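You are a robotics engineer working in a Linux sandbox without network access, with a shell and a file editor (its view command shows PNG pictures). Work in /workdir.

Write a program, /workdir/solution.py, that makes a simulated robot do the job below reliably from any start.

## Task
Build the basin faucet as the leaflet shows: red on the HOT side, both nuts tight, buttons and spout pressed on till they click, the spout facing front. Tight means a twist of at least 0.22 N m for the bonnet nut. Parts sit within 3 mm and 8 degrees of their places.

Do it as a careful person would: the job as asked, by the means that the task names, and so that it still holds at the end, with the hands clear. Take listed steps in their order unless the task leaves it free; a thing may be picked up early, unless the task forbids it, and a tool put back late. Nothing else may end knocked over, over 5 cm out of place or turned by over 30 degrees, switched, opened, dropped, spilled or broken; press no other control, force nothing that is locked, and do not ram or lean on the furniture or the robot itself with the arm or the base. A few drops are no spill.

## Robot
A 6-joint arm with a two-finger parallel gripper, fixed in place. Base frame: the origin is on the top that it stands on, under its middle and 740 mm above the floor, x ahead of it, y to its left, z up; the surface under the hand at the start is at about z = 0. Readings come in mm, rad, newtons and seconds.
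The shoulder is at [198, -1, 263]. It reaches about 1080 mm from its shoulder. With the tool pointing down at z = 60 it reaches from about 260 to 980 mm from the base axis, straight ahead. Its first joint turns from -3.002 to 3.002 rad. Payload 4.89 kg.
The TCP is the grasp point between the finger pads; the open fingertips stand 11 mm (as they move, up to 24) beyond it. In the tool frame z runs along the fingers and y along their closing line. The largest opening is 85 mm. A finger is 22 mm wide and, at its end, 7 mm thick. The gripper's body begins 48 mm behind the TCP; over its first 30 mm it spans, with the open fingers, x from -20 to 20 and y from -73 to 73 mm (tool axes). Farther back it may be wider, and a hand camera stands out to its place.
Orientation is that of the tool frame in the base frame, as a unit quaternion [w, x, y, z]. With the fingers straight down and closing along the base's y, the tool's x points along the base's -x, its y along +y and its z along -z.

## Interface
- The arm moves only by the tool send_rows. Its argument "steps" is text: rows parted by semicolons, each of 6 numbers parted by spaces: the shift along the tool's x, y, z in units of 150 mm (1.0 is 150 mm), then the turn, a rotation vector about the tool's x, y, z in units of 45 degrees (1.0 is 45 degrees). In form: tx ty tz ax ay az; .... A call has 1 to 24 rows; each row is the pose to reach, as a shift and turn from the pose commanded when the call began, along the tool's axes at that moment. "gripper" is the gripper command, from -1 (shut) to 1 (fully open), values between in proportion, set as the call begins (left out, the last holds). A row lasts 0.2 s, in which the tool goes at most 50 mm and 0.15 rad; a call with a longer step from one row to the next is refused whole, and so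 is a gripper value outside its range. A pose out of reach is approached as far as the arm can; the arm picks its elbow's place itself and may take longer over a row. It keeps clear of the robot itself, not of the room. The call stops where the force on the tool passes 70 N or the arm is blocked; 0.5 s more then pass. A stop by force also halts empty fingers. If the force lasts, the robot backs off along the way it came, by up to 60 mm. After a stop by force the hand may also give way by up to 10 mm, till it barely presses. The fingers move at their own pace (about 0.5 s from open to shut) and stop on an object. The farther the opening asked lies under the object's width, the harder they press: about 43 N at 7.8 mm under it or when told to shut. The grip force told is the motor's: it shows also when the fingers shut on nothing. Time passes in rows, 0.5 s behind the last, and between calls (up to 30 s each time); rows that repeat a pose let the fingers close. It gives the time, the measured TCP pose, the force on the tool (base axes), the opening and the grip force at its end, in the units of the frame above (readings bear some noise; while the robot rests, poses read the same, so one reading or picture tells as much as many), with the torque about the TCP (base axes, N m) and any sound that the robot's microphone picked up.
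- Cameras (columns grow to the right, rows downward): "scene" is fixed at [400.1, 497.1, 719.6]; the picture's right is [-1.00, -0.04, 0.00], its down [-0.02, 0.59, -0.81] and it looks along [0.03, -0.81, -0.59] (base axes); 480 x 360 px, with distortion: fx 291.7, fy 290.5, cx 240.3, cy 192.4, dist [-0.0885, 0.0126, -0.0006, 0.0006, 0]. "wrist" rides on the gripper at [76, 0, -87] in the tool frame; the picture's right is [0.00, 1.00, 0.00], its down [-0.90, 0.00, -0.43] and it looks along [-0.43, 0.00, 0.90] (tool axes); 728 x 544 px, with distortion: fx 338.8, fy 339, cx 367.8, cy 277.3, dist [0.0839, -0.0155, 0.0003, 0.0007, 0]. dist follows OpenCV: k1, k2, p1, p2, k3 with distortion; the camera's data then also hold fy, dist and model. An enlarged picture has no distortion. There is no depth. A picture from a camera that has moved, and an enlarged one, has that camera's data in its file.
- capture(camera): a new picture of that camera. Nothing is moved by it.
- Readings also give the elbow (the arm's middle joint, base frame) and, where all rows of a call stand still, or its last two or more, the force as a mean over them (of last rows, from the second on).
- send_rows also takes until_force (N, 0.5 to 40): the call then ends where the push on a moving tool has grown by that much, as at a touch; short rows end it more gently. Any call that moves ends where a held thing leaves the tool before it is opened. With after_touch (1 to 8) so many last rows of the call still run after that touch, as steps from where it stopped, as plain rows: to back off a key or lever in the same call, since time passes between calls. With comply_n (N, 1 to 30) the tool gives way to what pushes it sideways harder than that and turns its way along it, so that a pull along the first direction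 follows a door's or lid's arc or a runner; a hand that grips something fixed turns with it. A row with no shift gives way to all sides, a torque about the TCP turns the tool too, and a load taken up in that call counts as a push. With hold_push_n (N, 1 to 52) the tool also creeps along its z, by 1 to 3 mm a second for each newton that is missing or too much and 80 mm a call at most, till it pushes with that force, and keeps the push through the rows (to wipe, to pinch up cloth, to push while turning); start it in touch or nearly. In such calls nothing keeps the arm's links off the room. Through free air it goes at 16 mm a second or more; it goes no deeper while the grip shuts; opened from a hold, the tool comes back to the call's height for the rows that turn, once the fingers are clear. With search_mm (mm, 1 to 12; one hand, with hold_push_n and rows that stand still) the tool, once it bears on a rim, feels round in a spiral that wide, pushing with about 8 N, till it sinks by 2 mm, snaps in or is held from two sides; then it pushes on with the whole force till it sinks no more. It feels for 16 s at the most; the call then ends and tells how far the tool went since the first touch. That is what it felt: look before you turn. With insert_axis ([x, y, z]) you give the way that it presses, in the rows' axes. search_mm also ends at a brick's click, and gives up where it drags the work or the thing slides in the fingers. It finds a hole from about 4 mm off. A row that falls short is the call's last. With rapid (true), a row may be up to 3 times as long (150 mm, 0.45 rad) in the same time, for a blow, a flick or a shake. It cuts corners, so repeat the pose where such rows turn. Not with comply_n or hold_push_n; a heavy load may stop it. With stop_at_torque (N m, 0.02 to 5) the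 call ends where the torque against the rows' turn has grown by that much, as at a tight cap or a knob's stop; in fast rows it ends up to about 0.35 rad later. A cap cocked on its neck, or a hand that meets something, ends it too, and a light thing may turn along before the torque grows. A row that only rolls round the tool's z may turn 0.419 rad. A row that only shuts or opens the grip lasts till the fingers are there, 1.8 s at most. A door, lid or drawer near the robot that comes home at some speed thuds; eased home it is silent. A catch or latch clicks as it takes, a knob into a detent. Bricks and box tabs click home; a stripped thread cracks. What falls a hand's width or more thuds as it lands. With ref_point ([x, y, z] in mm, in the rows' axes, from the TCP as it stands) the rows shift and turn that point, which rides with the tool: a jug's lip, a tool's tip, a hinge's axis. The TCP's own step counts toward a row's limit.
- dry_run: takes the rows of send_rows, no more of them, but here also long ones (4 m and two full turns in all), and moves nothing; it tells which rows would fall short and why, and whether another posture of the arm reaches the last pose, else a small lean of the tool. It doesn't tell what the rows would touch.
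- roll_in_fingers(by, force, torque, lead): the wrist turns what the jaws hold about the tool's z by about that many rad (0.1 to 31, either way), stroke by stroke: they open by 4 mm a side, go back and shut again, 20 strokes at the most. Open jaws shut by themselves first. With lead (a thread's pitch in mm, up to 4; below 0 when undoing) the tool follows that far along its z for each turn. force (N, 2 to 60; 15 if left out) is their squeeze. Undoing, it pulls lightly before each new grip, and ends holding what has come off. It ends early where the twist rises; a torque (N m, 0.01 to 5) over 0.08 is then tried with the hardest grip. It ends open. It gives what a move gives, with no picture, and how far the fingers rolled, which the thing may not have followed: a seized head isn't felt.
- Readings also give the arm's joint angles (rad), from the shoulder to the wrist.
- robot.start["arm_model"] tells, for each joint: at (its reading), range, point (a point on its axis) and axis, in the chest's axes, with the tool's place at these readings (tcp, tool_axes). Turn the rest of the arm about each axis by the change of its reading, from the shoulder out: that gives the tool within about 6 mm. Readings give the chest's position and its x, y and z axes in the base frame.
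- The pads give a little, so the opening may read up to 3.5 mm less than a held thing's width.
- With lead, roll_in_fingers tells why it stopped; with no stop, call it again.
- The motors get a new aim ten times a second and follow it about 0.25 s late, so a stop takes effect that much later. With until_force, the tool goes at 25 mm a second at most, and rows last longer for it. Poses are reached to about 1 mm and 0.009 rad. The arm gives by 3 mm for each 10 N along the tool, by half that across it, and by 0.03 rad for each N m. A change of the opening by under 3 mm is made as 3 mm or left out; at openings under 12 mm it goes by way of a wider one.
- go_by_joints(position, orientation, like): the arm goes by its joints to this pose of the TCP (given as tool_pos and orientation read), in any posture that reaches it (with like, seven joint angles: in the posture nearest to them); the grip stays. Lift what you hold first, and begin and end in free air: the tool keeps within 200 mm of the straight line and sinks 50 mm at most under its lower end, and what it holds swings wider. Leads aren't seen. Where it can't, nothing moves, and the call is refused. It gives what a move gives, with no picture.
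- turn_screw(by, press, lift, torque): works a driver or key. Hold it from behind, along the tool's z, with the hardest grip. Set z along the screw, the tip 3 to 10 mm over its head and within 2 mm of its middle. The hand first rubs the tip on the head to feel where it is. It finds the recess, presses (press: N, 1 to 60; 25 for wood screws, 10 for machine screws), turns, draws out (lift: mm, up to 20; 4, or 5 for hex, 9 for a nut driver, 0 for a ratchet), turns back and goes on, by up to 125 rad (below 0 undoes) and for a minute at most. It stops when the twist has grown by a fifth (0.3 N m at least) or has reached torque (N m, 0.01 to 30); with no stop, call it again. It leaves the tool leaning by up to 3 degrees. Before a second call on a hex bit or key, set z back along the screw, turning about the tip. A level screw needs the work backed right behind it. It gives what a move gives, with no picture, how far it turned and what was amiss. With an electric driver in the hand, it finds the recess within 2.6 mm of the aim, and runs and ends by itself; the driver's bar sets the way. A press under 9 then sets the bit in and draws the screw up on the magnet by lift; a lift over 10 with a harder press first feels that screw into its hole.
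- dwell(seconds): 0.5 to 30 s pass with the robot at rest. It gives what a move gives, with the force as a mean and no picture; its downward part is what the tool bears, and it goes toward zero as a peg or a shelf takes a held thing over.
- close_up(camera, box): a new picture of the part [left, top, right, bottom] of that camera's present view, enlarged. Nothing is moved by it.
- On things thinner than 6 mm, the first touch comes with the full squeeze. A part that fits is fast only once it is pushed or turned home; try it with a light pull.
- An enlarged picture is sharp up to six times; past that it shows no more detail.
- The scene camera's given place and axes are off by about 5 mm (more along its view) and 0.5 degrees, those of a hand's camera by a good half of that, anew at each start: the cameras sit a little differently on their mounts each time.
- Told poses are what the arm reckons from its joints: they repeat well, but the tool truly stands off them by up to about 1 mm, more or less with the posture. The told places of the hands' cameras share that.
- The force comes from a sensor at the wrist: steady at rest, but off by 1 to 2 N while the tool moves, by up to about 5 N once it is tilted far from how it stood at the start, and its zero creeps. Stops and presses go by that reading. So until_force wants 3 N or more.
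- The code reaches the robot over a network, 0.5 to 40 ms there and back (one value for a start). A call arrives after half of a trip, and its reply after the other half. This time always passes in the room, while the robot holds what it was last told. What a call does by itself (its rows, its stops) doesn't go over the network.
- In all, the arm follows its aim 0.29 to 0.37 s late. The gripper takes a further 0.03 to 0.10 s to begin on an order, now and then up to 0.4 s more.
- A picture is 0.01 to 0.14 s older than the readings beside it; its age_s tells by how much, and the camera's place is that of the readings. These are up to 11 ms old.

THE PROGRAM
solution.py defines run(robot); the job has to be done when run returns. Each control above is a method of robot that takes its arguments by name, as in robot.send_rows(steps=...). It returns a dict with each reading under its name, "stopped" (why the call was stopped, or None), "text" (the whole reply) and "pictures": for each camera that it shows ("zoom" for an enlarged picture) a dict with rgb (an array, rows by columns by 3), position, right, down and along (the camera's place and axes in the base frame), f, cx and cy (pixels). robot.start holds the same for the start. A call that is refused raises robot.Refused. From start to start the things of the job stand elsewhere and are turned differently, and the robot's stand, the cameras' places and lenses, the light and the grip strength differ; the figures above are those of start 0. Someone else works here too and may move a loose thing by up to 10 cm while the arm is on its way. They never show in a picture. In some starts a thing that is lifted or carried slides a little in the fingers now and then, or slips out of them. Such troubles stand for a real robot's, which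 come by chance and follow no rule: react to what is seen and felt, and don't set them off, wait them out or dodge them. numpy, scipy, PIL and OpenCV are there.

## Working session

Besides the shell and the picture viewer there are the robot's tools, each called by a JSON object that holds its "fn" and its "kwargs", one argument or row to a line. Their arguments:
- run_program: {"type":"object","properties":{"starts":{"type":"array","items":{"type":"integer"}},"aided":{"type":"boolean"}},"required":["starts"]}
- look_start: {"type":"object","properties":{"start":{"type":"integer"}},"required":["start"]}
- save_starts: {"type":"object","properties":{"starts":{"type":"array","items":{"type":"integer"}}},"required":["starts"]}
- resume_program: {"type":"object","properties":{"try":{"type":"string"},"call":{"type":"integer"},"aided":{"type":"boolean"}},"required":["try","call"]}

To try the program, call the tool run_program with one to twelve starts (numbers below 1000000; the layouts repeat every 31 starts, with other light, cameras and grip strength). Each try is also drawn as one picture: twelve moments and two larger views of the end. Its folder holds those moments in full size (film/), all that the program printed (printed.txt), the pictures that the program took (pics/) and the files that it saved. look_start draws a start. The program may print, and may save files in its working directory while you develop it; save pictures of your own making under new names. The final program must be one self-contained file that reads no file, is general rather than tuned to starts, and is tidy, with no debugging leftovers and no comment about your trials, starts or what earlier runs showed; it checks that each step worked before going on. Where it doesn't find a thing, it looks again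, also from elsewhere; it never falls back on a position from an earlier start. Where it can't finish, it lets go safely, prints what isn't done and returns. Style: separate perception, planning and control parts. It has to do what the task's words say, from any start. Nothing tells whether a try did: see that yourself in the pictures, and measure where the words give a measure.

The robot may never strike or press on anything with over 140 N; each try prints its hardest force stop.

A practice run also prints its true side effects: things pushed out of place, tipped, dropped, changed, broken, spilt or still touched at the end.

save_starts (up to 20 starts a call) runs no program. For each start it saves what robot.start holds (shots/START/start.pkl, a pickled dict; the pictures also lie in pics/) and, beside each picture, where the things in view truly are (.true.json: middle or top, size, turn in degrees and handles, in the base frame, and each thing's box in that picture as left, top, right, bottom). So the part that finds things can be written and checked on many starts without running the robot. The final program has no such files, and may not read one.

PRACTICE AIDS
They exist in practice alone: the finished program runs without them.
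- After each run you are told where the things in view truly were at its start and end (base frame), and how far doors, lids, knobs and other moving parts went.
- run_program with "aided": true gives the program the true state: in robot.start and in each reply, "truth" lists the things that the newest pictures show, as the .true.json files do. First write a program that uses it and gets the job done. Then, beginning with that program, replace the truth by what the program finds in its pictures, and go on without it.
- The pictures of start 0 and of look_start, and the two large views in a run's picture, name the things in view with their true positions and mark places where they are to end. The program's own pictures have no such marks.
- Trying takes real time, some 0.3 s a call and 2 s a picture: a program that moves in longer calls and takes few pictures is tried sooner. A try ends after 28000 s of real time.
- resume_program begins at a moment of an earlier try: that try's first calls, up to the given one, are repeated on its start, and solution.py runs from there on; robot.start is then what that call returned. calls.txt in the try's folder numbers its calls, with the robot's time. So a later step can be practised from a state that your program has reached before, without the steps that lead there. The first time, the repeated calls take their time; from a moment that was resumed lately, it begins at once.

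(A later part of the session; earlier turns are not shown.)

```bash
cd /workdir && wc -l src/*.py && cat src/00_head.py src/10_shapes.py
```

```text
  104 src/00_head.py
  275 src/10_shapes.py
  148 src/20_view.py
  170 src/25_fit.py
  133 src/30_overhead.py
  185 src/40_parts.py
   89 src/45_bench.py
   98 src/50_kinematics.py
  299 src/55_planning.py
  127 src/70_arm.py
  341 src/80_skills.py
   23 src/90_run.py
 1992 total
"""Builds the basin faucet as its leaflet shows. Lengths are in mm, angles in rad, forces in N."""
from dataclasses import dataclass, replace
from functools import cache, cached_property
from itertools import product

import cv2
import numpy as np
from scipy.spatial import KDTree
from scipy.spatial.distance import cdist
from scipy.spatial.transform import Rotation

# =====================================================================================================================
# Geometry: poses are 4 x 4 matrices
# =====================================================================================================================

X, Y, Z = np.eye(3)


def rigid(shift=(0, 0, 0), turn=(0, 0, 0)):
    """The pose made of a shift and a rotation vector."""
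    pose = np.eye(4)
    pose[:3, :3] = cv2.Rodrigues(np.array(turn, float))[0]
    pose[:3, 3] = shift
    return pose


def frame(x_axis, z_axis, origin=(0, 0, 0)):
    """The pose with this z axis and an x axis as near as can be to the given one."""
    z = unit(z_axis)
    y = unit(np.cross(z, x_axis))
    pose = np.eye(4)
    pose[:3] = np.column_stack([np.cross(y, z), y, z, origin])
    return pose


def inverse(pose):
    back = np.eye(4)
    back[:3, :3] = pose[:3, :3].T
    back[:3, 3] = -pose[:3, :3].T @ pose[:3, 3]
    return back


def carry(pose, points):
    return np.asarray(points, float) @ pose[:3, :3].T + pose[:3, 3]


def shifted(pose, shift):
    """The pose moved along the axes of its parent frame."""
    moved = pose.copy()
    moved[:3, 3] += shift
    return moved


def turn_of(pose):
    return Rotation.from_matrix(pose[:3, :3]).as_rotvec()


def blend(start, end, share):
    """The pose at this share of the straight way from start to end."""
    step = inverse(start) @ end
    return start @ rigid(share * step[:3, 3], share * turn_of(step))


def unit(vectors):
    vectors = np.asarray(vectors, float)
    return vectors / np.maximum(np.linalg.norm(vectors, axis=-1, keepdims=True), 1e-9)


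def heading(vector):
    return np.arctan2(vector[1], vector[0])


def level(angle):
    return np.array([np.cos(angle), np.sin(angle), 0.0])


def wrap(angle, period=2 * np.pi):
    return (angle + period / 2) % period - period / 2


def angle_between(first, second):
    return float(np.arccos(np.clip(unit(first) @ unit(second), -1, 1)))


def gap(first, second):
    """Level distance between the origins of two poses."""
    return float(np.linalg.norm(first[:2, 3] - second[:2, 3]))


def separation(first, second):
    """How far two poses are apart, with a turn counted as its sweep at 100 mm."""
    step = inverse(first) @ second
    return float(np.linalg.norm(step[:3, 3]) + 100 * np.linalg.norm(cv2.Rodrigues(step[:3, :3])[0]))


def lattice(xs, ys, zs):
    return np.stack(np.meshgrid(xs, ys, zs, indexing="ij"), -1).reshape(-1, 3).astype(float)


def ramp(values, low, high):
    """0 at low, 1 at high, straight in between."""
    return np.clip((values - low) / (high - low), 0, 1)


# =====================================================================================================================
# Models: the solids that pictures are compared with and that the hand has to keep clear of
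# =====================================================================================================================


class Turned:
    """A solid of revolution. Its profile runs anticlockwise in (radius, height); a corner may name the material
    from there on, and a fourth entry marks a crease that shows in pictures."""

    def __init__(self, *profile, pose=None):
        self.pose = np.eye(4) if pose is None else pose
        self.corners = np.array([corner[:2] for corner in profile], float)
        self.creases = np.array([len(corner) > 3 for corner in profile])
        self.materials = []
        for corner in profile:
            self.materials.append(corner[2] if len(corner) > 2 and corner[2] else self.materials[-1])
        self.spans = np.roll(self.corners, -1, 0) - self.corners
        self.normals = unit(self.spans[:, ::-1] * [1, -1])
        self.low = self.corners[:, 1].min() - 1
        mirrored = [((self.corners * [side, 1] + [30, -self.low]) * 10).round().astype(np.int32) for side in (1, -1)]
        section = np.zeros((int((self.corners[:, 1].max() + 1 - self.low) * 10), 600), np.uint8)
        for half in mirrored:
            cv2.fillPoly(section, [half], 1)
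        self.section = cv2.erode(section, np.ones((5, 5), np.uint8))[:, 300:] > 0

    def contains(self, points):
        rows = np.clip((points[..., 2] - self.low) * 10, 0, len(self.section) - 1).astype(int)
        columns = np.minimum(np.hypot(points[..., 0], points[..., 1]) * 10, 299).astype(int)
        return self.section[rows, columns]

    def _along(self, index, spacing):
        count = max(1, round(np.linalg.norm(self.spans[index]) / spacing))
        return self.corners[index] + np.outer((np.arange(count) + 0.5) / count, self.spans[index])

    @staticmethod
    def _ring(radius, spacing):
        angles = np.linspace(0, 2 * np.pi, max(8, round(2 * np.pi * radius / spacing)), endpoint=False)
        return np.column_stack([np.cos(angles), np.sin(angles), 0 * angles])

    def outline(self, eye, spacing):
        """Points and tangents of the creases and of the silhouette, as seen from the eye."""
        points, tangents = [np.zeros((0, 3))], [np.zeros((0, 3))]
        for index, (radius, height) in enumerate(self.corners):
            if radius > 0:
                out = self._ring(radius, spacing)
                ring = radius * out + height * Z
                before, after = (((eye - ring) * (n[0] * out + n[1] * Z)).sum(1) > 0
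                                 for n in self.normals[[index - 1, index]])
                shown = before | after if self.creases[index] else before ^ after
                points.append(ring[shown])
                tangents.append(np.cross(Z, out[shown]))
            outward, upward = self.normals[index]
            if outward > 0.05:
                radii, heights = self._along(index, spacing).T
                cosine = (radii - upward * (eye[2] - heights) / outward) / max(np.hypot(*eye[:2]), 1e-6)
                shown = np.abs(cosine) < 0.97
                for side in (1, -1):
                    angles = heading(eye) + side * np.arccos(cosine[shown])
                    out = np.column_stack([np.cos(angles), np.sin(angles), 0 * angles])
                    points.append(radii[shown, None] * out + heights[shown, None] * Z)
                    tangents.append(self.spans[index, 0] * out + self.spans[index, 1] * Z)
        return np.vstack(points), unit(np.vstack(tangents))

    def skin(self, spacing):
        """Points of the surface, their normals times their areas, and their materials."""
        points, normals, materials = [], [], []
        for index, normal in enumerate(self.normals):
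            circles = self._along(index, spacing)
            for radius, height in circles[circles[:, 0] > 0]:
                out = self._ring(radius, spacing)
                area = 2 * np.pi * radius / len(out) * np.linalg.norm(self.spans[index]) / len(circles)
                points.append(radius * out + height * Z)
                normals.append(area * (normal[0] * out + normal[1] * Z))
                materials += [self.materials[index]] * len(out)
        return np.vstack(points), np.vstack(normals), np.array(materials)


class Pipe:
    """A bent chrome tube whose axis lies in the x-z plane."""

    def __init__(self, path, radius):
        self.path, self.radius, self.pose = np.array(path, float), radius, np.eye(4)

    def _axis(self, spacing):
        run = np.r_[0, np.cumsum(np.linalg.norm(np.diff(self.path, axis=0), axis=1))]
        at = np.arange(spacing / 2, run[-1], spacing)
        points = np.column_stack([np.interp(at, run, coordinate) for coordinate in self.path.T])
        return points, unit(np.gradient(points, axis=0))

    def contains(self, points):
        inside = np.zeros(points.shape[:-1], bool)
        near = np.abs(points[..., 1]) < self.radius
        apart = np.linalg.norm(points[near][:, None] - self._axis(5)[0], axis=-1).min(1)
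        inside[near] = apart < self.radius - 0.5
        return inside

    def outline(self, eye, spacing):
        points, tangents = self._axis(spacing)
        aside = self.radius * unit(np.cross(tangents, eye - points))
        return np.vstack([points + aside, points - aside]), np.vstack([tangents, tangents])

    def skin(self, spacing):
        points, tangents = self._axis(2 * spacing)
        angles = np.linspace(0, 2 * np.pi, 12, endpoint=False)
        normals = np.vstack([np.cos(a) * Y + np.sin(a) * np.cross(Y, tangents) for a in angles])
        area = 2 * np.pi * self.radius / len(angles) * 2 * spacing
        return np.tile(points, (12, 1)) + self.radius * normals, area * normals, np.full(len(normals), "chrome")


class Slab:
    """A block about the z axis; the straight stretches of its upper edges show in pictures."""

    def __init__(self, length, width, bottom, top, material, rounding=0):
        self.half, self.bottom, self.top = np.array([length, width]) / 2, bottom, top
        self.material, self.rounding, self.pose = material, rounding, np.eye(4)

    def contains(self, points):
        return ((np.abs(points[..., :2]) < self.half - 0.3).all(-1)
                & (points[..., 2] > self.bottom) & (points[..., 2] < self.top - 0.3))

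    def outline(self, eye, spacing):
        a, b = self.half
        xs, ys = (np.arange(self.rounding + 2 - h, h - self.rounding - 2, 2 * spacing) for h in self.half)
        long, short = lattice(xs, [-b, b], [self.top]), lattice([-a, a], ys, [self.top])
        return np.vstack([long, short]), np.vstack([np.tile(X, (len(long), 1)), np.tile(Y, (len(short), 1))])

    def skin(self, spacing):
        points = lattice(*(np.arange(3 - h, h - 2, 3 * spacing) for h in self.half), [self.top])
        return points, np.tile(9 * spacing ** 2 * Z, (len(points), 1)), np.full(len(points), self.material)


class Shape:
    """Several solids that make one thing."""

    def __init__(self, *solids, spacing=1.2):
        self.solids, self.spacing = solids, spacing

    @cached_property
    def skin(self):
        pieces = [(solid.pose, *solid.skin(2.0)) for solid in self.solids]
        return (np.vstack([carry(pose, points) for pose, points, _, _ in pieces]),
                np.vstack([normals @ pose[:3, :3].T for pose, _, normals, _ in pieces]),
                np.concatenate([materials for _, _, _, materials in pieces]))

    @cached_property
    def hull(self):
        """The surface thinned out to about one point in each 3 mm."""
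        points = self.skin[0]
        return points[np.unique((points / 3).round(), axis=0, return_index=True)[1]]

    @cached_property
    def middle(self):
        return (self.skin[0].min(0) + self.skin[0].max(0)) / 2

    @cached_property
    def radius(self):
        return np.linalg.norm(self.skin[0] - self.middle, axis=1).max()

    def hides(self, points, eye, depth=None):
        """Which points the shape covers from the eye."""
        steps = np.geomspace(0.6, depth or 2 * self.radius, 48)
        rays = points[:, None] + steps[:, None] * unit(eye - points)[:, None]
        return np.any([solid.contains(carry(inverse(solid.pose), rays)).any(1) for solid in self.solids], 0)

    def outline(self, eye):
        pieces = [(solid.pose, *solid.outline(carry(inverse(solid.pose), eye), self.spacing)) for solid in self.solids]
        points = np.vstack([carry(pose, points) for pose, points, _ in pieces])
        tangents = np.vstack([tangents @ pose[:3, :3].T for pose, _, tangents in pieces])
        shown = ~self.hides(points, eye)
        return points[shown], tangents[shown]

    def face(self, eye, most=260):
        """Points of the surface that the eye sees, with their apparent areas and their materials."""
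        points, normals, materials = self.skin
        areas = (normals * unit(eye - points)).sum(1)
        chosen = np.flatnonzero(areas > 0.15 * np.linalg.norm(normals, axis=1))
        chosen = chosen[np.linspace(0, len(chosen) - 1, min(most, len(chosen))).astype(int)]
        chosen = chosen[~self.hides(points[chosen], eye)]
        return points[chosen], areas[chosen], materials[chosen]


CREASE = True


def cartridge_shape(colour):
    return Shape(Turned((0, 0, colour), (8, 0), (9, 1), (9, 26, "any"), (12.5, 26, None, CREASE),
                        (12.5, 29, None, CREASE), (8.5, 29, colour, CREASE), (8.5, 46), (7.5, 47),
                        (4, 47, "any", CREASE), (4, 73), (3, 74), (0, 74)))


def button_shape(colour):
    return Shape(Turned((0, 9, "any"), (4.3, 9), (4.3, 0, colour, CREASE), (9, 0), (9, 10), (8.5, 13.5), (5, 14.7),
                        (0, 15.2)), spacing=0.8)


def handle_shape():
    hub = Turned((4.3, 0, "white", CREASE), (10.5, 0), (10.5, 17), (9.5, 18), (4.3, 18, "any", CREASE))
    arms = [Turned((0, 9, "white"), (3.8, 9), (5.7, 23.5), (5.7, 26), (3.3, 28.5), (0, 28.5),
                   pose=frame(Z, level(k * np.pi / 2), 9.5 * Z)) for k in range(4)]
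    return Shape(hub, *arms)


def spout_shape():
    bend = [(40 - 40 * np.cos(a), 0, 106 + 40 * np.sin(a)) for a in np.linspace(0, np.pi, 9)]
    socket = Turned((7.8, 0, "chrome"), (12.5, 0), (12.5, 24, None, CREASE), (9.5, 34, None, CREASE), (7.8, 34))
    nozzle = Turned((0, 0, "chrome"), (10, 0), (10, 14, None, CREASE), (0, 14), pose=rigid((80, 0, 82)))
    return Shape(socket, nozzle, Pipe([(0, 0, 34), *bend, (80, 0, 96)], 8), spacing=2.0)


BOSS_X = {"red": -52.0, "blue": 52.0}
PLATE_TOP, BOSS_TOP, SPIGOT_TOP, GUIDE_TOP = 50.0, 64.0, 78.0, 55.0
SPIGOT_AT, GUIDE_AT = (0.0, -6.0), (0.0, 18.0)
THREAD_PITCH, THREAD_LENGTH = 1.5, 4.5

# The body's x runs from HOT to COLD, its y to the back.
BODY = Shape(
    Slab(160, 54, 28, PLATE_TOP, "any", rounding=28),
    *(Turned((9.5, 40, "any"), (13.3, 40), (13.3, PLATE_TOP, "brass"), (13.3, BOSS_TOP - 1), (12.5, BOSS_TOP),
             (9.5, BOSS_TOP, "any", CREASE), pose=rigid((x, 0, 0))) for x in BOSS_X.values()),
    Turned((0, 40, "brass"), (7.5, 40), (7.5, SPIGOT_TOP - 1.2), (6.3, SPIGOT_TOP), (0, SPIGOT_TOP),
           pose=rigid((*SPIGOT_AT, 0))))
RACK = Shape(
    Slab(210, 55, 0, 22, "wood"),
    *(Turned((9.5, 21.9, "any"), (10, 21.9), (10, 22), (9.5, 22, None, CREASE), pose=rigid((x, 0, 0)))
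      for x in (-78.75, -26.25)))
RACK_TOP = 22.0
RACKED = {"spout": (78.75, 0, RACK_TOP), "rod": (26.25, 0, 4)}

SHAPES = {
    "red cartridge": cartridge_shape("red"),
    "blue cartridge": cartridge_shape("blue"),
    "nut": Shape(Turned((13.5, 0, "brass", CREASE), (18, 0), (18, 13.3), (17.3, 14), (9, 14, "any", CREASE),
                        (9, 7), (13.5, 7))),
    "cover": Shape(Turned((0, 26, "any"), (20, 22), (20, 0, None, CREASE), (22.5, 0), (22.5, 24), (21.6, 27.8),
                          (19, 31, "white"), (15.1, 33.2), (10.5, 34), (9, 34, "any", CREASE), (9, 33.5, "dark"), (0, 33.5))),
    "handle": handle_shape(),
    "red button": button_shape("red"),
    "blue button": button_shape("blue"),
    "seal": Shape(Turned((7.8, 1, "rubber"), (8.8, 0), (11.5, 0), (12.5, 1), (12.5, 8), (11.5, 9), (8.8, 9),
                         (7.8, 8)), spacing=1.0),
    "spout": spout_shape(),
    "rod": Shape(Turned((0, 0, "chrome"), (2, 0), (2, 100), (4.5, 100), (6.5, 103), (6.5, 115),
                        (4, 118, None, CREASE), (0, 118))),
}
# How far a part's axis leans, in degrees, in each way that it can lie other than standing.
TOPPLED_LEANS = {"red cartridge": (82, 100), "blue cartridge": (82, 100), "red button": (90, 180), "blue button": (90, 180),
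                 "nut": (90, 180), "cover": (90, 180), "handle": (), "seal": (90,), "rod": (87,), "spout": ()}

MOST_OPENING, FINGER_BOXES, CAMERA_AT = 85.0, 10, (76, 0, -87)


def fingertip(opening):
    """How far the fingertips stand beyond the TCP."""
    return float(np.sqrt(57.15 ** 2 - (opening / 2 - 5) ** 2) - 32.5)


@cache
def hand_boxes(opening):
    """The hand as boxes in the tool frame, each as its lowest and highest corner: pads, other finger links, the rest."""
    tip, inner = fingertip(opening), opening / 2
    finger = [((-11, inner, tip - 37.5), (11, inner + 7, tip)),
              ((-7, inner + 7, tip - 38), (7, inner + 13, tip - 7)),
              ((-14, inner + 1, tip - 47), (14, inner + 14, tip - 38)),
              ((-14, inner + 10, tip - 62), (14, inner + 33, tip - 43)),
              ((-20, min(inner, 8), -60), (20, inner + 36, tip - 58))]
    mirrored = [((a[0], -b[1], a[2]), (b[0], -a[1], b[2])) for a, b in finger]
    rest = [((-20, -74, -98), (20, 74, -48)), ((-38, -38, -200), (38, 38, -98)), ((-58, -15, -121), (-33, 15, -79)),
            ((38, -15, -124), (100, 15, -81))]
    return np.array([box for pair in zip(finger, mirrored) for box in pair] + rest, float)


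def box_corners(box):
    return lattice(*box.T)
```

```bash
cd /workdir && cat src/20_view.py src/25_fit.py
```

```text
# =====================================================================================================================
# Perception: pictures
# =====================================================================================================================

DIRECTIONS = 12


@dataclass
class View:
    """A picture with its camera. The pose's axes are the picture's right, its down and the line of sight."""
    rgb: np.ndarray
    pose: np.ndarray
    focal: np.ndarray
    centre: np.ndarray
    distortion: np.ndarray = None
    table_colour: np.ndarray = None
    clear: np.ndarray = None

    @classmethod
    def of(cls, picture):
        axes = Rotation.from_matrix(np.column_stack([picture["right"], picture["down"], picture["along"]]))
        return cls(np.asarray(picture["rgb"], np.float32), rigid(picture["position"], axes.as_rotvec()),
                   np.array([picture["f"], picture.get("fy", picture["f"])]), np.array([picture["cx"], picture["cy"]]),
                   picture.get("dist"), clear=np.ones(picture["rgb"].shape[:2], np.float32))

    @property
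    def eye(self):
        return self.pose[:3, 3]

    def project(self, points, camera=None):
        camera = self.pose if camera is None else camera
        local = (np.asarray(points, float) - camera[:3, 3]) @ camera[:3, :3]
        flat = local[..., :2] / np.maximum(local[..., 2:], 1e-3)
        if self.distortion is not None:
            k1, k2, p1, p2, k3 = self.distortion
            x, y = np.clip(flat[..., 0], -2, 2), np.clip(flat[..., 1], -2, 2)
            r2 = np.minimum(x * x + y * y, 2.4)
            flat = flat * (1 + r2 * (k1 + r2 * (k2 + r2 * k3)))[..., None] + np.stack(
                [2 * p1 * x * y + p2 * (r2 + 2 * x * x), 2 * p2 * x * y + p1 * (r2 + 2 * y * y)], -1)
        return np.clip(flat * self.focal + self.centre, -1e4, 1e4)

    def rays(self, pixels):
        pixels = np.asarray(pixels, float).reshape(-1, 2)
        flat = (pixels - self.centre) / self.focal
        if self.distortion is not None:
            flat = cv2.undistortPoints(flat[:, None], np.eye(3), np.asarray(self.distortion, float))[:, 0]
        return np.column_stack([flat, np.ones(len(flat))]) @ self.pose[:3, :3].T

    def on_level(self, pixels, height):
        """Where the rays of these pixels meet a level plane."""
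        rays = self.rays(pixels)
        return self.eye + rays * ((height - self.eye[2]) / np.minimum(rays[:, 2], -1e-3))[:, None]

    def scale_at(self, point):
        """Pixels for each mm."""
        return self.focal[0] / max((point - self.eye) @ self.pose[:3, 2], 1.0)

    def shows(self, points):
        pixels = self.project(np.reshape(points, (-1, 1, 3)))
        return sample(self.clear, pixels, cv2.BORDER_CONSTANT)[:, 0] > 0.9

    def cover(self, points, margin):
        """Marks the hull of these points, widened by so many mm, as not showing the work."""
        points = points[unit(points - self.eye) @ self.pose[:3, 2] > 0.3]
        if len(points) > 2:
            hull = cv2.convexHull(self.project(points).round().astype(np.int32))
            cv2.fillConvexPoly(self.clear, hull, 0)
            cv2.polylines(self.clear, [hull], True, 0, 1 + min(200, int(2 * margin * self.scale_at(points.mean(0)))))

    def speckle(self, points, margin):
        """Marks so many mm round each of these points as not showing the work."""
        points = points[unit(points - self.eye) @ self.pose[:3, 2] > 0.3]
        for point, pixel in zip(points, self.project(points).round().astype(int)):
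            cv2.circle(self.clear, tuple(map(int, pixel)), 1 + min(200, int(margin * self.scale_at(point))), 0, -1)

    def copy(self):
        return replace(self, clear=self.clear.copy())

    def window(self, point, radius, scale):
        """The surroundings of a point, redrawn as by a camera that looks straight at it with so many px a mm."""
        half = int(radius * scale)
        window = View(None, frame(self.pose[:3, 0], point - self.eye, self.eye),
                      np.full(2, scale * np.linalg.norm(point - self.eye)), np.full(2, float(half)),
                      table_colour=self.table_colour)
        grid = np.dstack(np.meshgrid(*[np.arange(2 * half + 1)] * 2))
        pixels = self.project(self.eye + window.rays(grid)).reshape(grid.shape)
        shrink = self.scale_at(point) / scale
        source = cv2.GaussianBlur(self.rgb, (0, 0), 0.4 * shrink) if shrink > 1.3 else self.rgb
        window.rgb = sample(source, pixels, cv2.BORDER_REPLICATE, cv2.INTER_CUBIC).clip(0, 255)
        window.clear = sample(self.clear, pixels, cv2.BORDER_CONSTANT)
        return window

    @cached_property
    def smooth(self):
        return cv2.GaussianBlur(self.rgb, (0, 0), 0.9)

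    @cached_property
    def colour(self):
        """For each pixel the logarithms of red over green, of blue over green, and of green."""
        red, green, blue = cv2.split(np.log(self.smooth + 8))
        return np.dstack([red - green, blue - green, green])

    def learn_table_colour(self, otherwise):
        colours = self.colour[::3, ::3].reshape(-1, 3)
        green = colours[(colours[:, 0] + colours[:, 1] < -0.16) & (colours[:, 0] < 0) & (np.abs(colours[:, 1] + 0.25) < 0.25)]
        self.table_colour = np.median(green, 0) if len(green) > 0.08 * len(colours) else otherwise

    @cached_property
    def materials(self):
        """For each material, how much each pixel looks like it, from 0 to 1."""
        warm, cool, light = cv2.split((self.colour - self.table_colour).astype(np.float32))
        table = ramp(warm, 0.17, 0.08) * ramp(np.abs(cool), 0.35, 0.2)
        neutral = ramp(warm, 0.05, 0.13) * ramp(warm, 0.5, 0.38) * ramp(cool, -0.12, 0.02)
        glint = ramp(self.smooth[..., 1], 205, 235)
        return {
            "any": np.ones_like(warm),
            "table": table,
            "wood": ramp(warm, 0.3, 0.42) * ramp(warm, 1.15, 0.95) * ramp(cool, 0.15, 0.03) * ramp(cool, -0.75, -0.55),
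            "red": ramp(warm, 0.6, 0.95) * ramp(cool, -0.55, -0.25),
            "blue": ramp(cool, 0.35, 0.55) * ramp(warm, 0.2, 0.05),
            "brass": np.maximum(ramp(cool, -0.2, -0.5), 0.8 * glint),
            "white": neutral * ramp(light, -0.7, -0.3),
            "chrome": np.maximum(0.6, neutral) * ramp(cool, -0.6, -0.35) * ramp(warm, 1.1, 0.8) * ramp(cool, 0.6, 0.4),
            "dark": ramp(light, -0.2, -0.8),
            "rubber": np.maximum(neutral, 0.4) * ramp(light, 0.0, -0.4) * ramp(warm, 0.6, 0.4) * ramp(np.abs(cool), 0.55, 0.35),
        }

    @cached_property
    def edges(self):
        """For each direction, how clearly each pixel lies on an edge that faces that way, from 0 to 1."""
        brightness = cv2.GaussianBlur(self.smooth.mean(2), (0, 0), 2)[..., None] + 25
        dx, dy = (cv2.Sobel(self.smooth, cv2.CV_32F, *order, scale=1 / 8) / brightness for order in ((1, 0), (0, 1)))
        dx, dy = (d - 0.5 * d.mean(2, keepdims=True) for d in (dx, dy))
        xx, xy, yy = (dx * dx).sum(2), (dx * dy).sum(2), (dy * dy).sum(2)
        facing = 0.5 * np.arctan2(2 * xy, xx - yy)
        strength = np.sqrt(np.hypot(xx - yy, 2 * xy))
        ridge = strength / (cv2.dilate(strength, np.ones((3, 3), np.uint8)) + 1e-6)
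        edge = ramp(strength, 0.006, 0.035) * ramp(ridge, 0.6, 0.9) * self.clear
        facings = [(edge * ramp(np.abs(wrap(facing - k * np.pi / DIRECTIONS, np.pi)), 0.5, 0.2)).astype(np.float32)
                   for k in range(DIRECTIONS)]
        return np.stack([np.max([share * cv2.dilate(lines, np.ones((size, size), np.uint8))
                                 for share, size in ((1.0, 1), (0.7, 3), (0.35, 5))], 0) for lines in facings])


def sample(image, pixels, border=cv2.BORDER_REPLICATE, interpolation=cv2.INTER_LINEAR):
    return cv2.remap(image, pixels.astype(np.float32), None, interpolation, borderMode=border)


# =====================================================================================================================
# Perception: fitting models to pictures
# =====================================================================================================================

FINE_SCALE = 6.0


def drawn_outline(view, shape, pose):
    """The outline points that show, in the shape's frame, with their pixels and the outline's normals there."""
    points, tangents = shape.outline(carry(inverse(pose), view.eye))
    pixels = view.project(carry(pose, points))
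    along = unit(view.project(carry(pose, points + 0.1 * tangents)) - pixels)
    return points, pixels, along[:, ::-1] * [1, -1]


def patches(image, pixels, reach):
    """The squares of an image round these pixels."""
    size = 2 * reach + 1
    squares = np.lib.stride_tricks.sliding_window_view(np.pad(image, size), (size, size))
    columns, rows = (np.clip(pixels.round().astype(int) + size - reach, 0, np.array(squares.shape[1::-1]) - 1)).T
    return squares[rows, columns]


def halo(window, shape, pose):
    """Pixels of a band just outside the shape's silhouette."""
    scale = window.scale_at(carry(pose, shape.middle))
    outside = np.ones(window.clear.shape, np.uint8)
    columns, rows = np.clip(window.project(carry(pose, shape.skin[0])).round().astype(int), 0, np.array(outside.shape[::-1]) - 1).T
    outside[rows, columns] = 0
    distance = cv2.distanceTransform(outside, cv2.DIST_L2, 3) / scale
    pixels = np.argwhere((distance > 2.5) & (distance < 5))[:, ::-1]
    return pixels[::max(1, len(pixels) // 120)]


def likeness(window, shape, pose, reach, on_table):
    """How well edges and colours match the shape, for each shift of its image by up to so many pixels."""
    _, pixels, normals = drawn_outline(window, shape, pose)
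    directions = np.round(np.arctan2(normals[:, 1], normals[:, 0]) / np.pi * DIRECTIONS).astype(int) % DIRECTIONS
    edges = sum(patches(window.edges[k], pixels[directions == k], reach).sum(0) for k in set(directions))
    edges = edges / np.maximum(patches(window.clear, pixels, reach).sum(0), 0.6 * len(normals))
    points, areas, materials = shape.face(carry(inverse(pose), window.eye))
    pixels, colours, weight = window.project(carry(pose, points)), 1.0, 1e-6
    for material in set(materials) - {"any"}:
        chosen = materials == material
        right, seen = (np.tensordot(areas[chosen], patches(image, pixels[chosen], reach), 1)
                       for image in (window.materials[material] * window.clear, window.clear))
        share = np.sqrt(areas[chosen].sum())
        colours, weight = colours * ((right + 0.5) / (seen + 1.0)) ** (share / 50), weight + share / 50
    scores = edges * colours ** (1 / weight)
    if on_table:
        strange = (1 - window.materials["table"]) * window.clear
        scores *= (1 - patches(strange, halo(window, shape, pose), reach).mean(0)) ** 1.5
    return scores


def slide(window, shape, pose, reach, on_table=False):
    """Shifts a pose by up to so many mm across the line of sight to where it fits best, and returns the score and
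    that pose, at its former height."""
    middle = carry(pose, shape.middle)
    span = max(1, round(reach * window.scale_at(middle)))
    scores = likeness(window, shape, pose, span, on_table)
    row, column = np.unravel_index(scores.argmax(), scores.shape)
    spot = window.on_level(window.project(middle) + [column - span, row - span], middle[2])[0]
    return float(scores.max()), shifted(pose, spot - middle)


@dataclass
class Matches:
    """Outline points of a shape and the edges found for them in one view."""
    view: View
    points: np.ndarray
    pixels: np.ndarray
    normals: np.ndarray
    weights: np.ndarray
    scale: float

    def misses(self, pose, camera=None):
        return ((self.view.project(carry(pose, self.points), camera) - self.pixels) * self.normals).sum(1) / self.scale


def match_edges(view, shape, pose, reach):
    points, pixels, normals = drawn_outline(view, shape, pose)
    scale = view.scale_at(carry(pose, shape.middle))
    shown = view.shows(carry(pose, points)) if len(points) else np.zeros(0, bool)
    points, pixels, normals = points[shown], pixels[shown], normals[shown]
    if not len(points):
        return Matches(view, points, pixels, normals, np.zeros(0), scale)
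    span = max(2.0, reach * scale)
    steps = np.arange(-round(2 * span) - 2, round(2 * span) + 3) / 2
    across = pixels[:, None] + steps[:, None] * normals[:, None]
    colours = sum(sample(view.smooth, across + side * normals[:, None, ::-1] * [1, -1]) for side in (-1.5, 0, 1.5)) / 3
    change = colours[:, 2:] - colours[:, :-2]
    slope = np.linalg.norm(change - 0.3 * change.mean(2, keepdims=True), axis=2) / (colours.mean((1, 2))[:, None] + 25)
    before, here, after = slope[:, :-2], slope[:, 1:-1], slope[:, 2:]
    merit = np.sqrt(here) * np.exp(-0.7 * (steps[2:-2] / span) ** 2) * (here >= before) * (here > after)
    best = np.arange(len(points)), merit.argmax(1)
    offset = steps[2:-2][best[1]] + np.clip(
        0.25 * (after[best] - before[best]) / (2 * here[best] - before[best] - after[best] + 1e-9), -0.25, 0.25)
    weights = ramp(here[best], 0.008, 0.04) * (merit[best] > 0)
    return Matches(view, points, pixels + offset[:, None] * normals, normals, weights, scale)


def robust_fit(misses, weights, spreads, tolerance):
    """Gauss-Newton from zero for parameters that are expected within these spreads; outliers lose their weight."""
    scaled, nudges = np.zeros(len(spreads)), 1e-4 * np.eye(len(spreads))
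    miss = misses(scaled)
    slopes = np.column_stack([(misses(nudge * spreads) - miss) / 1e-4 for nudge in nudges])
    for _ in range(6):
        trust = weights / (1 + (miss / tolerance) ** 2) ** 2 / (3 * tolerance) ** 2
        scaled -= np.linalg.solve(slopes.T @ (trust[:, None] * slopes) + np.eye(len(spreads)),
                                  slopes.T @ (trust * miss) + scaled)
        miss = misses(scaled * spreads)
    return scaled * spreads


def refine(views, shape, pose, spreads, reach=1.5, pivot=None):
    """Fits a pose to the edges. It may shift and turn about the pivot's axes, each by about its spread. Returns
    the share of the outline that was found, and the pose."""
    pivot = rigid(carry(pose, shape.middle)) if pivot is None else pivot
    spreads = np.array(spreads, float)
    for step in (reach, reach, reach / 2, min(reach / 3, 0.5), 0.35):
        matches = [match_edges(view, shape, pose, step) for view in views]
        weights = np.concatenate([found.weights for found in matches])
        if weights.sum() < 5:
            return 0.0, pose
        local = inverse(pivot) @ pose

        def moved(change):
            return pivot @ rigid(change[:3], change[3:]) @ local

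        def misses(change):
            return np.concatenate([found.misses(moved(change)) for found in matches])

        change = robust_fit(misses, weights, spreads, 0.4 * step)
        pose = moved(change)
    close = max(0.25, 0.7 / min(found.scale for found in matches))
    return float((weights * (np.abs(misses(change)) < close)).mean()), pose


def adjust_camera(views, body):
    """Fits the body's pose together with a correction of the hand camera's mounting to views from several sides."""
    mount = np.eye(4)
    singles = []
    for view in views:
        middle = carry(body, BODY.middle)
        rough = max((slide(view.window(middle, 110, 1.3), BODY, body @ rigid(turn=angle * Z), 16)
                     for angle in np.radians([-4, -2, 0, 2, 4])), key=lambda found: found[0])[1]
        singles.append(refine([view], BODY, rough, (3, 3, 5, 0.01, 0.01, 0.03), 2.0)[1])
    spreads = np.array([4, 4, 4, 0.01, 0.01, 0.01, 10, 10, 0.5, 0.002, 0.002, 0.05])
    for reach, tolerance in ((0.6, 5.0), (0.6, 0.4), (0.5, 0.25)):
        matches = [match_edges(view, BODY, single, reach) for view, single in zip(views, singles)]

        def misses(change):
            pose = body @ rigid(change[6:9], change[9:])
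            return np.concatenate([found.misses(pose, found.view.pose @ mount @ rigid(change[:3], change[3:6]))
                                   for found in matches])

        change = robust_fit(misses, np.concatenate([found.weights for found in matches]), spreads, tolerance)
        error = float(np.median(np.abs(misses(change))))
        mount, body = mount @ rigid(change[:3], change[3:6]), body @ rigid(change[6:9], change[9:])
    return error, mount, body


def reading_offset(tools, views):
    """The level shift that brings the tool's readings in line with the camera's, from views at several rolls."""
    terms = np.vstack([np.column_stack([tool[:3, :3], X, Y]) for tool in tools])
    arms = np.concatenate([view.eye - tool[:3, 3] for tool, view in zip(tools, views)])
    return np.r_[np.linalg.lstsq(terms, arms, rcond=None)[0][3:], 0]
```

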